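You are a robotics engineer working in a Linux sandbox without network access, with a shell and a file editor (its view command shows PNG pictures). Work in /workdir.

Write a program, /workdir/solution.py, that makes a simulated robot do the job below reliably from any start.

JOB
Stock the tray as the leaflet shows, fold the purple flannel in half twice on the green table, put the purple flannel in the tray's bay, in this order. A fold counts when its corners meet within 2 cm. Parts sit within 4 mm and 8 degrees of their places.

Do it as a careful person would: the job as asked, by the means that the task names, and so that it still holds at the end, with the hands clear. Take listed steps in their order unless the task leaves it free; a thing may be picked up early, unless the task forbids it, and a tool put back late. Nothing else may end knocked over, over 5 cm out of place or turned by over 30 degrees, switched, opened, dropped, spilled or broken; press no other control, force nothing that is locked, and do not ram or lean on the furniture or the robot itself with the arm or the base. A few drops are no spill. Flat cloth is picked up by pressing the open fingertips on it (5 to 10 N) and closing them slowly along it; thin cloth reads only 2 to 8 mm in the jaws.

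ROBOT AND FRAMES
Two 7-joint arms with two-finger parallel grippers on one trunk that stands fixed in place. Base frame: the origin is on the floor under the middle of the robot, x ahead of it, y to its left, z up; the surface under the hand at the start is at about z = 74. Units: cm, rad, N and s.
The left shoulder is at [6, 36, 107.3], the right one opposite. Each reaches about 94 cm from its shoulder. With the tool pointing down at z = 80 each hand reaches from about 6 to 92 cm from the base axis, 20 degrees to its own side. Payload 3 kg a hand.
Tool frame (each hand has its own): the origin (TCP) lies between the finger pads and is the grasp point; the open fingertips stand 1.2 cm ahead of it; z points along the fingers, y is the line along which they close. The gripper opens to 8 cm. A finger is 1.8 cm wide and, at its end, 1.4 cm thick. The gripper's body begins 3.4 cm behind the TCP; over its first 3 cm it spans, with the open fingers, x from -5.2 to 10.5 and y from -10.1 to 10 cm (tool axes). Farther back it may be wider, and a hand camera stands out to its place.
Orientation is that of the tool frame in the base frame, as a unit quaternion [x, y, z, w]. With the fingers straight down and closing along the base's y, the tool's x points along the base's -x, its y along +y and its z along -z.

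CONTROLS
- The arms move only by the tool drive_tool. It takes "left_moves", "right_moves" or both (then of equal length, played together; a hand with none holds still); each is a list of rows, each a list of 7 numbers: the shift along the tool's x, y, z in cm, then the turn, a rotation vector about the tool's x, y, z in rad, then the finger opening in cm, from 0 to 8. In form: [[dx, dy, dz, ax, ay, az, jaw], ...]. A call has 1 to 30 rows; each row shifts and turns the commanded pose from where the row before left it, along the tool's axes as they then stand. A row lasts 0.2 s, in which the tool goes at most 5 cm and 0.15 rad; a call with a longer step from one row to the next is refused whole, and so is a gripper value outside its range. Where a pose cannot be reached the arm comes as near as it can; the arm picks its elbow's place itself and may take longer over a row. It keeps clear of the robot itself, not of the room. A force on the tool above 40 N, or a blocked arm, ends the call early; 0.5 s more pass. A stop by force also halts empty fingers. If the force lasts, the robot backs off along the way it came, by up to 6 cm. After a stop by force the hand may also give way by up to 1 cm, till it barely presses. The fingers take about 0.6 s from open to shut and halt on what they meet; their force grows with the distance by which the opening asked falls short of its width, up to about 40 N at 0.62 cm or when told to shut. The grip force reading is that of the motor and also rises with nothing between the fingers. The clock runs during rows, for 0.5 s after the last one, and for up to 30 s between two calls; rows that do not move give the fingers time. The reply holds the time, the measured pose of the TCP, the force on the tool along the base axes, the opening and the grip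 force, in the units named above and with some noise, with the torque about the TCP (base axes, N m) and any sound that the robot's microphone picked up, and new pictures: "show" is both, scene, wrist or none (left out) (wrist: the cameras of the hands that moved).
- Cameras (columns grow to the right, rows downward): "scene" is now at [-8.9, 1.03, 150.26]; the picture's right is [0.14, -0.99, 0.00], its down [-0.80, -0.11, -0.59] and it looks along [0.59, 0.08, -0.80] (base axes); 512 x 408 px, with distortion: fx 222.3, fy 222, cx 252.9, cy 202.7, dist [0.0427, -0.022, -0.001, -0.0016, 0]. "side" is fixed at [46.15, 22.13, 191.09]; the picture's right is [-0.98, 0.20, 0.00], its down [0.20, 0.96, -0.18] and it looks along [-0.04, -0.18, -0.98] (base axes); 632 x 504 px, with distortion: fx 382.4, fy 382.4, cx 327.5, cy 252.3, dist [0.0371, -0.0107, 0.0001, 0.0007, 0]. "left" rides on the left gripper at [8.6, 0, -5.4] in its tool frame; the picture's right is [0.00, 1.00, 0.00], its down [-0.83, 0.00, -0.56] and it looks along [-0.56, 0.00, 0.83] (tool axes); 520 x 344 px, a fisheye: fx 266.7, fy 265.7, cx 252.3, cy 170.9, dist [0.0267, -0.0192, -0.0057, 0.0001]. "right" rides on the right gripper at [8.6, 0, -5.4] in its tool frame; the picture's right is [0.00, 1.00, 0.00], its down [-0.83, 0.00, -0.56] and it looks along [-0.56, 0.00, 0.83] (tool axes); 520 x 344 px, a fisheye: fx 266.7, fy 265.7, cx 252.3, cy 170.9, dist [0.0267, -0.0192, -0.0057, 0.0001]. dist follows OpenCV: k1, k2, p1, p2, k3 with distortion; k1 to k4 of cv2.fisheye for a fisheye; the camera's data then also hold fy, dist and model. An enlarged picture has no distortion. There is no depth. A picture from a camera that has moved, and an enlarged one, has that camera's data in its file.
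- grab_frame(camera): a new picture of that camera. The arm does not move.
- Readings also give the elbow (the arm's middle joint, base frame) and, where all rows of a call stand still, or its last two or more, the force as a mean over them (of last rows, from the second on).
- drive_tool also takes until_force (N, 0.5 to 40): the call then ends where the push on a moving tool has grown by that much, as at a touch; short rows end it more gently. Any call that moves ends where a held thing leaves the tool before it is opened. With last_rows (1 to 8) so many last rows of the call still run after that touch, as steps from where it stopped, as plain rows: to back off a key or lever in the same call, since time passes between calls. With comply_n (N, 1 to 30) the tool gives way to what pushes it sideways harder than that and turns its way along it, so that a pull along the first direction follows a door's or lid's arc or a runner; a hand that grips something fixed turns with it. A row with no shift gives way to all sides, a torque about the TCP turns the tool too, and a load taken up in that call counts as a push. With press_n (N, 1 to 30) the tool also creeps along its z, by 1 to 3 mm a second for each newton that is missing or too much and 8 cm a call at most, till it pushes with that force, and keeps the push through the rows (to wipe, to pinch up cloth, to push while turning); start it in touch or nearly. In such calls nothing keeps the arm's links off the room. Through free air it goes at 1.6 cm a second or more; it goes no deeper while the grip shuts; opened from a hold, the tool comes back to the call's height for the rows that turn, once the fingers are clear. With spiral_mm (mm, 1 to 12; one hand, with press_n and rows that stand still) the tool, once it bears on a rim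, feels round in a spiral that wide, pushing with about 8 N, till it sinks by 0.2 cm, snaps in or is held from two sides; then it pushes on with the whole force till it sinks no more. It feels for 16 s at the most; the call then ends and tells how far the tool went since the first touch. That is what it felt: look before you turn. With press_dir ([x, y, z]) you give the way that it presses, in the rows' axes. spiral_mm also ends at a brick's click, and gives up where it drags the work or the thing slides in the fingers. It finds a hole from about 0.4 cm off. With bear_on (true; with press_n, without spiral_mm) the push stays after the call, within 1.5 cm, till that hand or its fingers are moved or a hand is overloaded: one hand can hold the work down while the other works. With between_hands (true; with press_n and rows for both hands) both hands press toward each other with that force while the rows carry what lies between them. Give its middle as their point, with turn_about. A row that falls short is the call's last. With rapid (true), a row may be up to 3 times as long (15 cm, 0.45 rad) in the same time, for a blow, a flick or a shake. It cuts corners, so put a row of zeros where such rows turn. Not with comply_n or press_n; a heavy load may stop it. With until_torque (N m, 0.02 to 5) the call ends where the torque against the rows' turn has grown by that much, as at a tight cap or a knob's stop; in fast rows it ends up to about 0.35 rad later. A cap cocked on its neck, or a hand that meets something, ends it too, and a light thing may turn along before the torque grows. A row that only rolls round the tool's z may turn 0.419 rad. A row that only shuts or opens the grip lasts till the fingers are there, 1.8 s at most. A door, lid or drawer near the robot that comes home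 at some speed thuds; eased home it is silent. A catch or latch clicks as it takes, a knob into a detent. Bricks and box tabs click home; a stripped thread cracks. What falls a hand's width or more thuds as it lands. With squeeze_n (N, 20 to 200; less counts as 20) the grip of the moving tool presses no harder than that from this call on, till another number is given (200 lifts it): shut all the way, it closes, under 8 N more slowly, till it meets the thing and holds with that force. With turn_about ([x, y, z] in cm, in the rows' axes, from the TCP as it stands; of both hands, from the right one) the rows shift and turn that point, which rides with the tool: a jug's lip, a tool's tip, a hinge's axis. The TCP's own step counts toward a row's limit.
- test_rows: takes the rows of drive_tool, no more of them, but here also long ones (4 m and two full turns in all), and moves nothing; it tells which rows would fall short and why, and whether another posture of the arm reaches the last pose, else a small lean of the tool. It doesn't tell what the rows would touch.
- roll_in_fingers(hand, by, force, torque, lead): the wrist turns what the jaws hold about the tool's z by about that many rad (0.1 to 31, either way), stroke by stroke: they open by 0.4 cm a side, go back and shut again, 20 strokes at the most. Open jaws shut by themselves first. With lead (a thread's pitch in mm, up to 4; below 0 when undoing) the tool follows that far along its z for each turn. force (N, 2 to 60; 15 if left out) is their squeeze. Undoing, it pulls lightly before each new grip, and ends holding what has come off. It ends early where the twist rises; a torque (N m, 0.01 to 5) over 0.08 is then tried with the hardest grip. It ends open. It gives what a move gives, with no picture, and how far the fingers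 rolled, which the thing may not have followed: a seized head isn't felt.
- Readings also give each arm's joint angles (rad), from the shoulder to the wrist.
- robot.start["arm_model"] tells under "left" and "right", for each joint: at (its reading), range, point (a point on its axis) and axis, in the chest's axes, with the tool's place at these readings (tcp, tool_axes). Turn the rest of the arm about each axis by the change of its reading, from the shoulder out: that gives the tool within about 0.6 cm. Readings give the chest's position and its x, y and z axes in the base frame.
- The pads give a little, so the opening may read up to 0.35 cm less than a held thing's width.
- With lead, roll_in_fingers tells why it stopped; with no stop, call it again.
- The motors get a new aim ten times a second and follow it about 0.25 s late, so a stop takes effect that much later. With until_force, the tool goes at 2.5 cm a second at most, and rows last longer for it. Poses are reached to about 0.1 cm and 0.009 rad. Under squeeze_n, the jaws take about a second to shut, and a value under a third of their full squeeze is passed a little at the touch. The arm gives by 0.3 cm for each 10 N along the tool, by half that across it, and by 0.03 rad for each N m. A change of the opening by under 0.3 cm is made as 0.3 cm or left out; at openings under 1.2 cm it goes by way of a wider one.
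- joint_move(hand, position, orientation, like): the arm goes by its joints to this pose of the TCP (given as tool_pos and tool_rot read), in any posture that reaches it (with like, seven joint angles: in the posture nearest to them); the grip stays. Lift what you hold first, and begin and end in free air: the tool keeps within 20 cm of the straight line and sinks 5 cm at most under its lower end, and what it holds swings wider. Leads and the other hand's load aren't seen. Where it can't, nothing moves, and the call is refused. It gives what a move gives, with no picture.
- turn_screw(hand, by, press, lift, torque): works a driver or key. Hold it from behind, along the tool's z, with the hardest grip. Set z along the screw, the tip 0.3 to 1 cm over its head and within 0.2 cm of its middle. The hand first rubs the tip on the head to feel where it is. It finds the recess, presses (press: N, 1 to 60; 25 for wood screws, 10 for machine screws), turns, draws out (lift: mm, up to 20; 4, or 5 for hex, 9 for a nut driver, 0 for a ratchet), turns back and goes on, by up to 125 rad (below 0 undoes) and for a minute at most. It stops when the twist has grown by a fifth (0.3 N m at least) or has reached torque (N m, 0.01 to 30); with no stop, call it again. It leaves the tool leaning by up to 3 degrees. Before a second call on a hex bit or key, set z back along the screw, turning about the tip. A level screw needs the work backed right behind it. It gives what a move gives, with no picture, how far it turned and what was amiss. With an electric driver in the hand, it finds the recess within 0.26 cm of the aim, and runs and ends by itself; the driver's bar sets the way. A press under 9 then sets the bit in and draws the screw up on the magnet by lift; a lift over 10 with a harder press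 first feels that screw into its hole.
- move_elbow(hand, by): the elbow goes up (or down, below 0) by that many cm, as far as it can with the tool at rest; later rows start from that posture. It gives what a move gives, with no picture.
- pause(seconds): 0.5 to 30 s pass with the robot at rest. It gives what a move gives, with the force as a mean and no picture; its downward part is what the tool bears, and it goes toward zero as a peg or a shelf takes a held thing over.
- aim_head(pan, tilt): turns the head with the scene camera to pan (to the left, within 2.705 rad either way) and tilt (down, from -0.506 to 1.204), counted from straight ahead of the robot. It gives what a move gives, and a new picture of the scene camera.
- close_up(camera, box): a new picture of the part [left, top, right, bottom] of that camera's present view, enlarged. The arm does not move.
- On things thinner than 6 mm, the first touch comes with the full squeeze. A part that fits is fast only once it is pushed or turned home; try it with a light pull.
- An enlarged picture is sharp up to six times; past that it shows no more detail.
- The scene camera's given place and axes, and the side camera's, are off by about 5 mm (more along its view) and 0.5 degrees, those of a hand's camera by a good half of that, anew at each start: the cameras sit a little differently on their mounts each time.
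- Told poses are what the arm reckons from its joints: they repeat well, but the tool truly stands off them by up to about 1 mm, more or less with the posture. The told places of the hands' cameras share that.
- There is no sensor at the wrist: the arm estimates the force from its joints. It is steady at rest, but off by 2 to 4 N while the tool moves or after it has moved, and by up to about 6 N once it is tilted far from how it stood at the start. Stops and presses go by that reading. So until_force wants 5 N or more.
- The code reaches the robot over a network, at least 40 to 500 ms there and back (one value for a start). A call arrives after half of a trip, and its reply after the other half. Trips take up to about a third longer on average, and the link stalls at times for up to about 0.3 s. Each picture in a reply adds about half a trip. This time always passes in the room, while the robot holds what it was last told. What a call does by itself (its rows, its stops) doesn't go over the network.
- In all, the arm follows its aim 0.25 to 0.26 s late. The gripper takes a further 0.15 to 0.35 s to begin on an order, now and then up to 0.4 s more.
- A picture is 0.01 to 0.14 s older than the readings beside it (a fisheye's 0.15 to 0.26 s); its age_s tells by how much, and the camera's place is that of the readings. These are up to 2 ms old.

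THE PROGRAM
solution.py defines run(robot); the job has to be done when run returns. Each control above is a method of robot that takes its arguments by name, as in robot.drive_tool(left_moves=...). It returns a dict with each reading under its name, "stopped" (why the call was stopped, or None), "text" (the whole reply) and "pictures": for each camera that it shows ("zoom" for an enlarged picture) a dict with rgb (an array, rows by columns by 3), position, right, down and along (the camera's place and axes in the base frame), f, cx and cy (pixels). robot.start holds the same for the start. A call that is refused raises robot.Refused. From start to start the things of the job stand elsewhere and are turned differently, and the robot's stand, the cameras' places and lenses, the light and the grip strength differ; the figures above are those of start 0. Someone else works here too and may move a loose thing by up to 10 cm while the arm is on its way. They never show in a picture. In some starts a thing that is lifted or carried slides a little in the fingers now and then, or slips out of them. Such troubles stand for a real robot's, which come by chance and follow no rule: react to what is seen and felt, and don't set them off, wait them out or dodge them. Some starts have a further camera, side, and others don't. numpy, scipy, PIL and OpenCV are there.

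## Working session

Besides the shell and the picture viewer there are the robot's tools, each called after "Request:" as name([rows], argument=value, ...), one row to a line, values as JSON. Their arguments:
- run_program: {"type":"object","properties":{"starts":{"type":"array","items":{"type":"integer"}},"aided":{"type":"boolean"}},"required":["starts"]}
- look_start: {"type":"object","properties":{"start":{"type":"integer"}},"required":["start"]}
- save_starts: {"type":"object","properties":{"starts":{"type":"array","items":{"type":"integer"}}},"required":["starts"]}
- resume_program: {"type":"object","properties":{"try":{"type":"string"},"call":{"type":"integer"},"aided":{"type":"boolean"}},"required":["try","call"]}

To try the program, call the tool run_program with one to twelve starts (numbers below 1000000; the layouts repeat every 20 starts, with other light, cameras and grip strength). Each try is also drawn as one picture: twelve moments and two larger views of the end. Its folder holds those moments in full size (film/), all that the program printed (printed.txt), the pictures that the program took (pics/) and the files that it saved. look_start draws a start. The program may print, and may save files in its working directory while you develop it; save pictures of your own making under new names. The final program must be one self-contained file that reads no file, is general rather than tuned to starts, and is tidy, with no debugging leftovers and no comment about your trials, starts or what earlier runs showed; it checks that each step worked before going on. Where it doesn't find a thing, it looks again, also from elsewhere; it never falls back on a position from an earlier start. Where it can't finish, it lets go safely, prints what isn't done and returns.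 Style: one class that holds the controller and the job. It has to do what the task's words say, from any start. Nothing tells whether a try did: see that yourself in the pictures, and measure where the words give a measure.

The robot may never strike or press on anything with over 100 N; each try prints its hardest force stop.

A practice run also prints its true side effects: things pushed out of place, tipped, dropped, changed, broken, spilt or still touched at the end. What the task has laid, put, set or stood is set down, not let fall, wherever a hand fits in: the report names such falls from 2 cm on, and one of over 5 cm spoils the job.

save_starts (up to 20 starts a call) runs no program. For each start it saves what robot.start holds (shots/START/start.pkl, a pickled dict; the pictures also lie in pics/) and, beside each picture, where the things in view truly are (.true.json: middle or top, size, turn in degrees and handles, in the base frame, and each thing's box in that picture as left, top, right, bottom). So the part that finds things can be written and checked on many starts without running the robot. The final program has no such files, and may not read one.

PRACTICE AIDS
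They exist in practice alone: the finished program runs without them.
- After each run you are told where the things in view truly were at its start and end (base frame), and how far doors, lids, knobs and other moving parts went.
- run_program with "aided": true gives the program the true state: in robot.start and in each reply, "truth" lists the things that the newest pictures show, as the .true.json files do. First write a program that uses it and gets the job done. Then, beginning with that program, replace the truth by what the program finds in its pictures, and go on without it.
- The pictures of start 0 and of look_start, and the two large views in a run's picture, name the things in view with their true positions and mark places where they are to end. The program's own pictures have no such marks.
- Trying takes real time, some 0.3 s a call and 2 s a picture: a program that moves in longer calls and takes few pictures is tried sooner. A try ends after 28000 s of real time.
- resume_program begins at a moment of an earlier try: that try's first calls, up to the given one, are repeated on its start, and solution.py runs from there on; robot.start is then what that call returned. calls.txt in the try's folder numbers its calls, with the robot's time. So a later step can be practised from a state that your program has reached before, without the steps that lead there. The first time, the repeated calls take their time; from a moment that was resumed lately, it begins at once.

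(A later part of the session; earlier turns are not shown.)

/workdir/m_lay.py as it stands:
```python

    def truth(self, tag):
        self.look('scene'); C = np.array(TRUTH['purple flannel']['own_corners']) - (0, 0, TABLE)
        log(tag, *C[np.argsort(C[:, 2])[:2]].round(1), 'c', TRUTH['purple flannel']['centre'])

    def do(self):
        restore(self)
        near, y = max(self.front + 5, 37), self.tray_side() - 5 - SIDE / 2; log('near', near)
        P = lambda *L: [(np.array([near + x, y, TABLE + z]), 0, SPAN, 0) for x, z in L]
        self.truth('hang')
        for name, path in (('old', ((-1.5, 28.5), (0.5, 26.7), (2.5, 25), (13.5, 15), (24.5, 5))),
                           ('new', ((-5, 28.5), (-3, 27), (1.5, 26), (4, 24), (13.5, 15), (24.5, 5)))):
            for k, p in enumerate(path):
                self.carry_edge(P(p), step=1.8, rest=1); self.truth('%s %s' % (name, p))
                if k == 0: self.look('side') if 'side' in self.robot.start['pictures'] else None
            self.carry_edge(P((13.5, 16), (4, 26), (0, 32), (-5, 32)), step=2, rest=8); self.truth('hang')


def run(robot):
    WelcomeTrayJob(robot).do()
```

```bash
cd /workdir; for f in m_car.py m_cre.py m_top.py m_str.py m_lay.py m_exp.py; do echo "== $f"; sed -n '/def do/,/^def run/p' $f | cut -c1-220 | head -24; done; ls -d runs/03[1-9]*
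```

```text
== m_car.py
    def do(self):
        restore(self); self.folds = 2; self.o = None; self.home = np.array([max(self.front + 6, 40), self.tray_side() - 6])
        self.look('right'); self.flannel = np.array(TRUTH['purple flannel']['centre'][:2]); self.park('right')
        if self.run == 77:
            for bay in (False, False, True): self.carry_packet('diag', bay, bite=6.8, zend=3.2)
        else:
            for bay in (False, False, True): self.carry_packet('side', bay, zend=3.2)
        self.see_flannel('left')


def run(robot):
== m_cre.py
    def do(self):
        restore(self); self.folds = 2; self.o = None; self.scene = self.look('scene')
        self.look('right'); self.flannel = np.array(TRUTH['purple flannel']['centre'][:2]); self.park('right'); self.home = np.array([46, self.tray_side() - 13])
        path = [(13, 17.5, 0), (10, 15, 0), (4, 11.5, 0), (0.5, 7.5, 0), (0, 5.5, 0), (0.3, 4, 0)]
        self.crease_carry(2, True, path)
        self.crease_carry(1, False, path)
        self.crease_carry(1, True, path)
        self.crease_carry(2, False, path)
        self.see_flannel('left')


def run(robot):
== m_top.py
    def do(self):
        restore(self); self.flannel = np.array([45., -15]); self.folds = 1
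        for up, roll in ((0.9, 0), (0.9, 6), (0.6, 0), (0.6, 5), (1.2, 6), (0.3, 0), (0, 0)):
            outline = self.see_flannel('right'); C0 = np.array(TRUTH['purple flannel']['own_corners'])
            corner = min(outline_corners(outline), key=lambda c: c.tip[0] + c.tip[1])
            PINCHES[1] = (4.0, 4.5, roll, TABLE + 1.35 + up)
            aim = self.aim_at_corner('right', corner, 110)
            if aim is None: continue
            o = np.argsort(norm(C0[:, :2] - corner.tip, axis=1))[:2]; o = o[np.argsort(C0[o, 2])]
            if self.pinch({'right': aim}, 1):
                X = self.tool('right'); self.move('right', [raised(X, 7)], step=2, rest=2); self.look('right')
                C = np.array(TRUTH['purple flannel']['own_corners']); g = self.gap('right')
                log('TOP', up, roll, 'before', *(C0[o] - at(corner.tip, TABLE)).round(1), 'lifted z', C[o, 2] - TABLE, g)
                self.move('right', [raised(X, 1.2)], step=2); self.release({'right': aim.inward}, 4.5)
            else: log('TOP', up, roll, 'missed')


def run(robot):
== m_str.py
    def do(self):
        restore(self); self.folds = 2; self.o = None; self.scene = self.look('scene')
        self.look('right'); self.flannel = np.array(TRUTH['purple flannel']['centre'][:2]); self.park('right'); self.home = np.array([40, self.tray_side() - 7])
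        self.carry_packet('side')
        box, corner = self.packet()
        for z in (2.6, 2.1, 1.6):
            self.stroke(corner, box.axes, (3, -11), (3, 1), z)
        self.stroke(corner, box.axes, (3, -15), (3, 0), 1.6)
        self.carry_packet('side', still=2.0, rise=0.5)


def run(robot):
== m_lay.py
    def do(self):
        restore(self)
        near, y = max(self.front + 5, 37), self.tray_side() - 5 - SIDE / 2; log('near', near)
        P = lambda *L: [(np.array([near + x, y, TABLE + z]), 0, SPAN, 0) for x, z in L]
        self.truth('hang')
        for name, path in (('old', ((-1.5, 28.5), (0.5, 26.7), (2.5, 25), (13.5, 15), (24.5, 5))),
                           ('new', ((-5, 28.5), (-3, 27), (1.5, 26), (4, 24), (13.5, 15), (24.5, 5)))):
            for k, p in enumerate(path):
                self.carry_edge(P(p), step=1.8, rest=1); self.truth('%s %s' % (name, p))
                if k == 0: self.look('side') if 'side' in self.robot.start['pictures'] else None
            self.carry_edge(P((13.5, 16), (4, 26), (0, 32), (-5, 32)), step=2, rest=8); self.truth('hang')


def run(robot):
== m_exp.py
    def do(self):
        self.set_up(); self.stock_tray(); self.check_tray(); self.stock_tray(); self.park(); self.scene = self.look('scene'); final(self)
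        self.rng = np.random.default_rng(int(self.scene.rgb.sum()))
        try: self.fold_and_store()
        except StopIteration: pass


def run(robot):
runs/031_start77
runs/032_start83
runs/033_start77
runs/034_start83
runs/035_start120
runs/035_start86
runs/035_start87
runs/035_start88
runs/035_start89
runs/035_start90
runs/035_start91
runs/035_start92
runs/035_start93
runs/035_start94
runs/035_start95
runs/035_start96
runs/036_start77
runs/037_start77
runs/038_start77
runs/039_start77
```

```bash
cd /workdir; for r in 031_start77 032_start83 033_start77 034_start83 036_start77 037_start77 038_start77; do echo "== $r"; grep -a "CARRY\|^  before\|^  after\|^  shut\|pinch 4\|STROKE" runs/$r/log.txt | cut -c1-135; done
```

```text
== 031_start77
  before G1.12 [38.7 -3.5  0.3] [0.1 0.1 0.6] [0.5 0.4 2.4] [ 0.3 -0.7  2.5] gap 8.0 z35.36 0.9
  shut   G1.40 [40.8 -4.9  0.3] [0.  0.3 0.6] [0.1 0.7 2. ] [ 0.2 -0.7  2.2] gap 1.92 z2.94 8.7
  after  G2.56 [41.  -4.4  0.3] [-2.5  0.2  1. ] [-2.4  0.9  2.4] [-1.9  0.1  2.5] gap 8.0 z10.93 0.0
  before G2.56 [41.  -4.4  0.3] [-2.5  0.2  1. ] [-2.4  0.9  2.4] [-1.9  0.1  2.5] gap 8.0 z35.47 0.4
  shut   G2.59 [41.4 -6.1  0.2] [-2.3  1.2  1.6] [-1.6  1.7  2.9] [-1.5  0.8  3. ] gap 1.86 z3.00 8.8
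  after  G5.54 [54.5 16.3  0.9] [-0.2  3.1  0. ] [-0.7  5.5  1.4] [-0.7  4.3  2.3] gap 7.96 z11.47 1.1
== 032_start83
== 033_start77
CARRY diag False [14.99 15.76] fill 0.96 6.8 12 8 0.7 3.2
  before G1.12 [38.7 -3.5  0.3] [0.1 0.1 0.6] [0.5 0.4 2.4] [ 0.3 -0.7  2.5] gap 8.0 z35.44 0.7
    pinch 4 0.94 6.2 z2.27
  shut   G1.61 [42.4 -7.   0.6] [ 0.5 -0.3  0.8] [0.7 0.4 2.8] [-0.9  0.2  4.1] gap 0.94 z2.27 6.2
  after  G7.53 [ 40.7 -10.4   1.3] [ 1.3  7.4 -0.9] [1.4 7.4 0.7] [1.  6.2 0.8] gap 7.8 z13.37 1.3
CARRY diag False [16.18 18.28] fill 0.86 6.8 12 8 0.7 3.2
  before G7.53 [ 40.7 -10.4   1.3] [ 1.3  7.4 -0.9] [1.4 7.4 0.7] [1.  6.2 0.8] gap 7.8 z35.37 0.5
    pinch 4 1.02 4.5 z2.23
  shut   G6.81 [ 41.1 -10.4   1.3] [ 5.4  4.  -0.4] [5.2 4.4 1.1] [4.5 3.3 1.4] gap 1.02 z2.23 4.5
  after  G5.87 [41.4 -8.3  1. ] [ 1.4  5.7 -0.7] [0.9 5.4 0.6] [0.5 4.1 0.9] gap 7.83 z13.38 -0.1
CARRY diag True [15.06 17.92] fill 0.91 6.8 12 8 0.7 3.2
  before G5.87 [41.4 -8.3  1. ] [ 1.4  5.7 -0.7] [0.9 5.4 0.6] [0.5 4.1 0.9] gap 7.83 z35.46 0.6
    pinch 4 0.85 6.6 z2.26
  shut   G5.88 [41.6 -8.5  1. ] [ 4.4  3.9 -0.7] [4.5 2.  1.1] [3.9 1.1 1.7] gap 0.85 z2.26 6.6
  after  G20.41 [54.2  2.   2.9] [ 3.1 18.2 -2. ] [-0.5 20.4 -1.2] [-1.2 18.9 -1.2] gap 7.81 z14.60 0.8
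== 034_start83
CARRY side False [15.19 15.43] fill 0.96 5.5 12 8 0.7 3.2
  before G1.53 [36.4  8.2  0.5] [0.5 0.8 0.2] [1.3 0.8 1.6] [0.3 1.1 1.8] gap 8.01 z35.46 -0.4
    pinch 4 1.5 7.5 z2.15
  shut   G1.40 [36.8  5.4  0.6] [ 0.3 -0.3  1. ] [ 0.9 -0.6  4.4] [0.8 0.8 1.9] gap 1.5 z2.15 7.5
  after  G1.40 [39.3  4.9  0.4] [0.1 1.4 0. ] [0.8 0.5 1.7] [-0.2  1.2  1.2] gap 6.48 z13.44 -0.2
CARRY side False [15.07 15.18] fill 0.98 5.5 12 8 0.7 3.2
  before G1.40 [39.3  4.9  0.4] [0.1 1.4 0. ] [0.8 0.5 1.7] [-0.2  1.2  1.2] gap 7.98 z35.47 -0.2
    pinch 4 1.56 6.8 z2.20
  shut   G1.68 [40.1  1.1  0.8] [0.4 0.4 0.2] [0.8 0.3 4.3] [0.5 1.6 0.8] gap 1.56 z2.20 6.8
  after  G1.43 [39.7  5.1  0.3] [0.3 1.4 0.1] [0.7 0.2 1.9] [-0.3  1.   1.3] gap 6.48 z13.33 -1.5
CARRY side True [15.05 15.24] fill 0.97 5.5 12 8 0.7 3.2
  before G1.43 [39.7  5.1  0.3] [0.3 1.4 0.1] [0.7 0.2 1.9] [-0.3  1.   1.3] gap 7.98 z35.47 -0.3
    pinch 4 1.59 4.5 z2.21
  shut   G2.01 [40.6  2.1  0.3] [0.4 0.3 0.3] [ 0.6 -0.8  5. ] [-0.3  1.   2.1] gap 1.59 z2.21 4.5
  after  G1.60 [47.6 31.1  0.9] [0.  1.1 0.1] [ 0.1 -0.5  2. ] [-0.8  0.6  1.3] gap 6.45 z14.68 -0.9
== 036_start77
CARRY right [15.32 16.23] fill 0.96 5.5 12 0
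  before G1.12 [38.7 -3.5  0.3] [0.1 0.1 0.6] [0.5 0.4 2.4] [ 0.3 -0.7  2.5] gap 8.0 z35.43 0.6
    pinch 4 1.12 9.0 z2.18
  shut   G1.20 [38.7 -3.8  0.3] [0.  0.1 0.6] [0.3 0.4 2.4] [ 0.2 -0.8  2.5] gap 1.12 z2.18 9.0
  after  G1.61 [ 39.  -15.5   0.3] [0.1 0.1 0.8] [ 0.5 -0.1  2.5] [ 0.3 -1.5  2.4] gap 6.5 z13.11 -0.1
CARRY right [15.28 15.93] fill 0.94 5.5 12 0
  before G1.61 [ 39.  -15.5   0.3] [0.1 0.1 0.8] [ 0.5 -0.1  2.5] [ 0.3 -1.5  2.4] gap 8.0 z35.50 -0.2
    pinch 4 1.51 8.5 z2.25
  shut   G1.71 [ 39.1 -15.1   0.3] [0.  0.1 0.9] [ 0.4 -0.2  2.4] [ 0.2 -1.6  2.3] gap 1.51 z2.25 8.5
  after  G2.56 [ 62.8 -23.6   0.4] [-1.   0.1  0.7] [-0.8 -0.8  2.2] [-1.3 -2.2  2.1] gap 6.53 z13.22 -0.5
CARRY left [15.19 15.3 ] fill 0.92 5.5 12 0
  before G2.56 [ 62.8 -23.6   0.4] [-1.   0.   0.7] [-0.7 -0.9  2.2] [-1.1 -2.3  2.1] gap 8.0 z34.88 0.8
    pinch 4 1.29 9.8 z2.31
  shut   G2.56 [ 62.2 -24.3   0.4] [-1.   0.   0.7] [-0.7 -1.   2.3] [-1.1 -2.3  2.1] gap 1.29 z2.31 9.8
  after  G5.18 [66.8  6.5  0.9] [-0.9 -2.7  0.9] [ 0.2 -3.3  2.4] [-0.5 -5.2  2.1] gap 6.53 z14.52 1.3
== 037_start77
CARRY 2 True [15.   15.75] fill 0.96 5.5 12 0 [(13, 17.5, 0), (10, 15, 0), (4, 11.5, 0), (0.5, 7.5, 0), (0, 5.5, 0), (0.3, 4, 0)]
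  before G1.12 [38.7 -3.5  0.3] [0.1 0.1 0.6] [0.5 0.4 2.4] [ 0.3 -0.7  2.5] gap 8.0 z35.46 1.2
    pinch 4 1.24 7.5 z2.17
  shut   G1.22 [38.8 -3.1  0.3] [0.1 0.1 0.6] [0.5 0.4 2.4] [ 0.3 -0.8  2.5] gap 1.24 z2.17 7.5
  after  G2.90 [56.3 19.4  1.1] [-2.1  2.   0.4] [-1.6  2.3  2.1] [-2.4  1.   2.1] gap 6.5 z14.77 0.3
CARRY 1 False [15.85 15.69] fill 0.90 5.5 12 0 [(13, 17.5, 0), (10, 15, 0), (4, 11.5, 0), (0.5, 7.5, 0), (0, 5.5, 0), (0.3, 4, 0)]
  before G2.90 [56.3 19.4  1.1] [-2.3  1.8  0.4] [-1.8  2.1  2.1] [-2.5  0.7  2.1] gap 8.0 z35.43 -0.1
    pinch 4 3.74 3.9 z4.54
  shut   G2.83 [55.6 19.9  1.1] [-2.1  1.9  0.4] [-1.7  2.2  2.1] [-2.3  0.8  2.1] gap 3.74 z4.54 3.9
  after  G2.83 [55.6 19.9  1.1] [-1.9  2.1  0.4] [-1.4  2.4  2.1] [-2.2  1.1  2.1] gap 6.5 z14.23 1.1
CARRY 1 True [16.33 16.96] fill 0.89 5.5 12 0 [(13, 17.5, 0), (10, 15, 0), (4, 11.5, 0), (0.5, 7.5, 0), (0, 5.5, 0), (0.3, 4, 0)]
  before G2.83 [55.6 19.9  1.1] [-2.1  1.8  0.4] [-1.7  2.2  2.1] [-2.3  0.8  2.1] gap 8.0 z35.37 0.7
    pinch 4 3.15 4.3 z4.45
  shut   G2.80 [54.3 20.9  1.1] [-1.9  2.1  0.4] [-1.3  2.4  2.1] [-2.   1.   2.2] gap 3.15 z4.45 4.3
  after  G2.80 [54.3 20.9  1.1] [-1.6  2.3  0.4] [-1.   2.5  2.1] [-1.9  1.2  2.2] gap 6.51 z14.80 0.0
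CARRY 2 False [15.94 15.75] fill 0.92 5.5 12 0 [(13, 17.5, 0), (10, 15, 0), (4, 11.5, 0), (0.5, 7.5, 0), (0, 5.5, 0), (0.3, 4, 0)]
  before G2.80 [54.3 20.9  1.1] [-2.1  1.9  0.4] [-1.5  2.2  2.1] [-2.1  0.7  2.2] gap 8.0 z35.38 0.7
    pinch 4 4.67 7.9 z4.65
  shut   G2.86 [54.4 20.9  1.1] [-2.2  1.9  0.4] [-1.6  2.2  2.2] [-2.2  0.7  2.2] gap 4.67 z4.65 7.9
  after  G2.86 [54.4 20.9  1.1] [-1.7  2.3  0.4] [-1.1  2.5  2.2] [-2.   1.2  2.2] gap 6.5 z14.23 0.1
== 038_start77
  before G1.12 [38.7 -3.5  0.3] [0.1 0.1 0.6] [0.5 0.4 2.4] [ 0.3 -0.7  2.5] gap 8.0 z35.46 1.2
CARRY side [15.   15.75] fill 0.96 5.5 12 8 0.7 3.2 3.5
    pinch 4 1.06 11.1 z2.33
  shut   G4.57 [38.8 -4.2  0.3] [ 0.7 -2.8  0.9] [ 1.4 -1.8  2.8] [ 0.7 -4.5  4.7] gap 1.06 z2.33 11.1
  after  G2.75 [40.4 -6.2  0.3] [-0.8  1.9  0. ] [-0.9  2.6  1.2] [-1.   0.5  2.2] gap 6.5 z13.43 1.8
  before G2.75 [40.4 -6.2  0.3] [-0.6  2.   0. ] [-0.6  2.7  1.2] [-0.9  0.6  2.2] gap 8.0 z35.43 2.3
STROKE (3, -11) (3, 1) 2.6
  after  G2.79 [43.1  1.4  0.3] [0.8 2.  0. ] [1.  2.6 1.1] [-0.1  1.4  1.9] gap 0.0 z11.95 2.0
STROKE (3, -11) (3, 1) 2.1
  after  G2.22 [46.9  6.4  0.3] [1.1 0.9 0.2] [1.9 1.1 0.7] [0.5 1.2 2.7] gap 0.0 z11.35 0.7
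STROKE (3, -11) (3, 1) 1.6
  after  G1.66 [48.   6.9  0.3] [0.8 0.7 0. ] [1.2 0.9 0.3] [1.  1.3 2.7] gap 0.0 z10.83 0.1
STROKE (3, -15) (3, 0) 1.6
  after  G1.80 [48.1  6.9  0.3] [0.7 0.7 0. ] [1.1 1.  0.3] [1.2 1.4 2.8] gap 0.0 z10.87 0.1
  before G1.80 [48.1  6.9  0.3] [0.8 0.6 0. ] [1.3 0.8 0.3] [1.4 1.2 2.8] gap 8.0 z35.51 0.7
CARRY side [15.09 16.55] fill 0.87 5.5 12 8 2.0 3.2 3.5
    pinch 4 1.26 16.0 z2.36
  shut   G1.70 [47.6  7.4  0.3] [1.2 0.3 0.1] [1.7 0.4 0.5] [1.  0.9 2.7] gap 1.26 z2.36 16.0
  after  G9.99 [52.2  0.   0.3] [ 5.4 -8.4  0.2] [ 4.2 -3.4  0.2] [ 2.6 -2.7  0.9] gap 6.45 z12.73 1.4
```

```bash
cd /workdir; ls; wc -l src/*.py; ls runs | tail -20
```

```text
base.py
build.py
cam.py
cv.py
dv.py
e1.py
e10.py
e11.py
e12.py
e2.py
e3.py
e4.py
e5.py
e6.py
e7.py
e8.py
e9.py
ed.py
fitlib.py
g1.py
g2.py
g3.py
g4.py
g5.py
ga.py
gb.py
gc.py
gd.py
ge.py
ge2.py
gf.py
gg.py
gh.py
gi.py
gj.py
gk.py
gl.py
gs.py
ik.py
lab.pkl
lab_bands.pkl
lab_cases.pkl
m.py
m_car.py
m_cloth.py
m_cre.py
m_exp.py
m_lay.py
m_str.py
m_top.py
m_wal.py
mk.py
mont.py
p1.py
p10.py
p11.py
p2.py
p3.py
p4.py
p5.py
p6.py
p7.py
p8.py
p9.py
pics
runs
shots
solution.py
src
src_bak1
src_bak2
src_bak3
src_bak4
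src_bak5
src_bak6
start0
summ.py
t1.py
t10.py
t11.py
t12.py
t13.py
t14.py
t15.py
t16.py
t17.py
t18.py
t19.py
t2.py
t20.py
t21.py
t22.py
t23.py
t24.py
t25.py
t26.py
t27.py
t28.py
t29.py
t3.py
t30.py
t31.py
t32.py
t33.py
t34.py
t35.py
t36.py
t37.py
t4.py
t5.py
t6.py
t7.py
t8.py
t9.py
tt.py
v
   118 src/a2_cloth.py
   580 src/a_vision.py
   101 src/b_plan.py
   718 src/c_job.py
   411 src/d_cloth.py
    36 src/e_main.py
    43 src/z_debug.py
  2007 total
035_start93
035_start94
035_start95
035_start96
036_start77
037_start77
038_start77
039_start77
040_start121
040_start122
040_start123
040_start124
040_start126
040_start128
040_start131
040_start134
040_start135
040_start97
040_start98
040_start99
```

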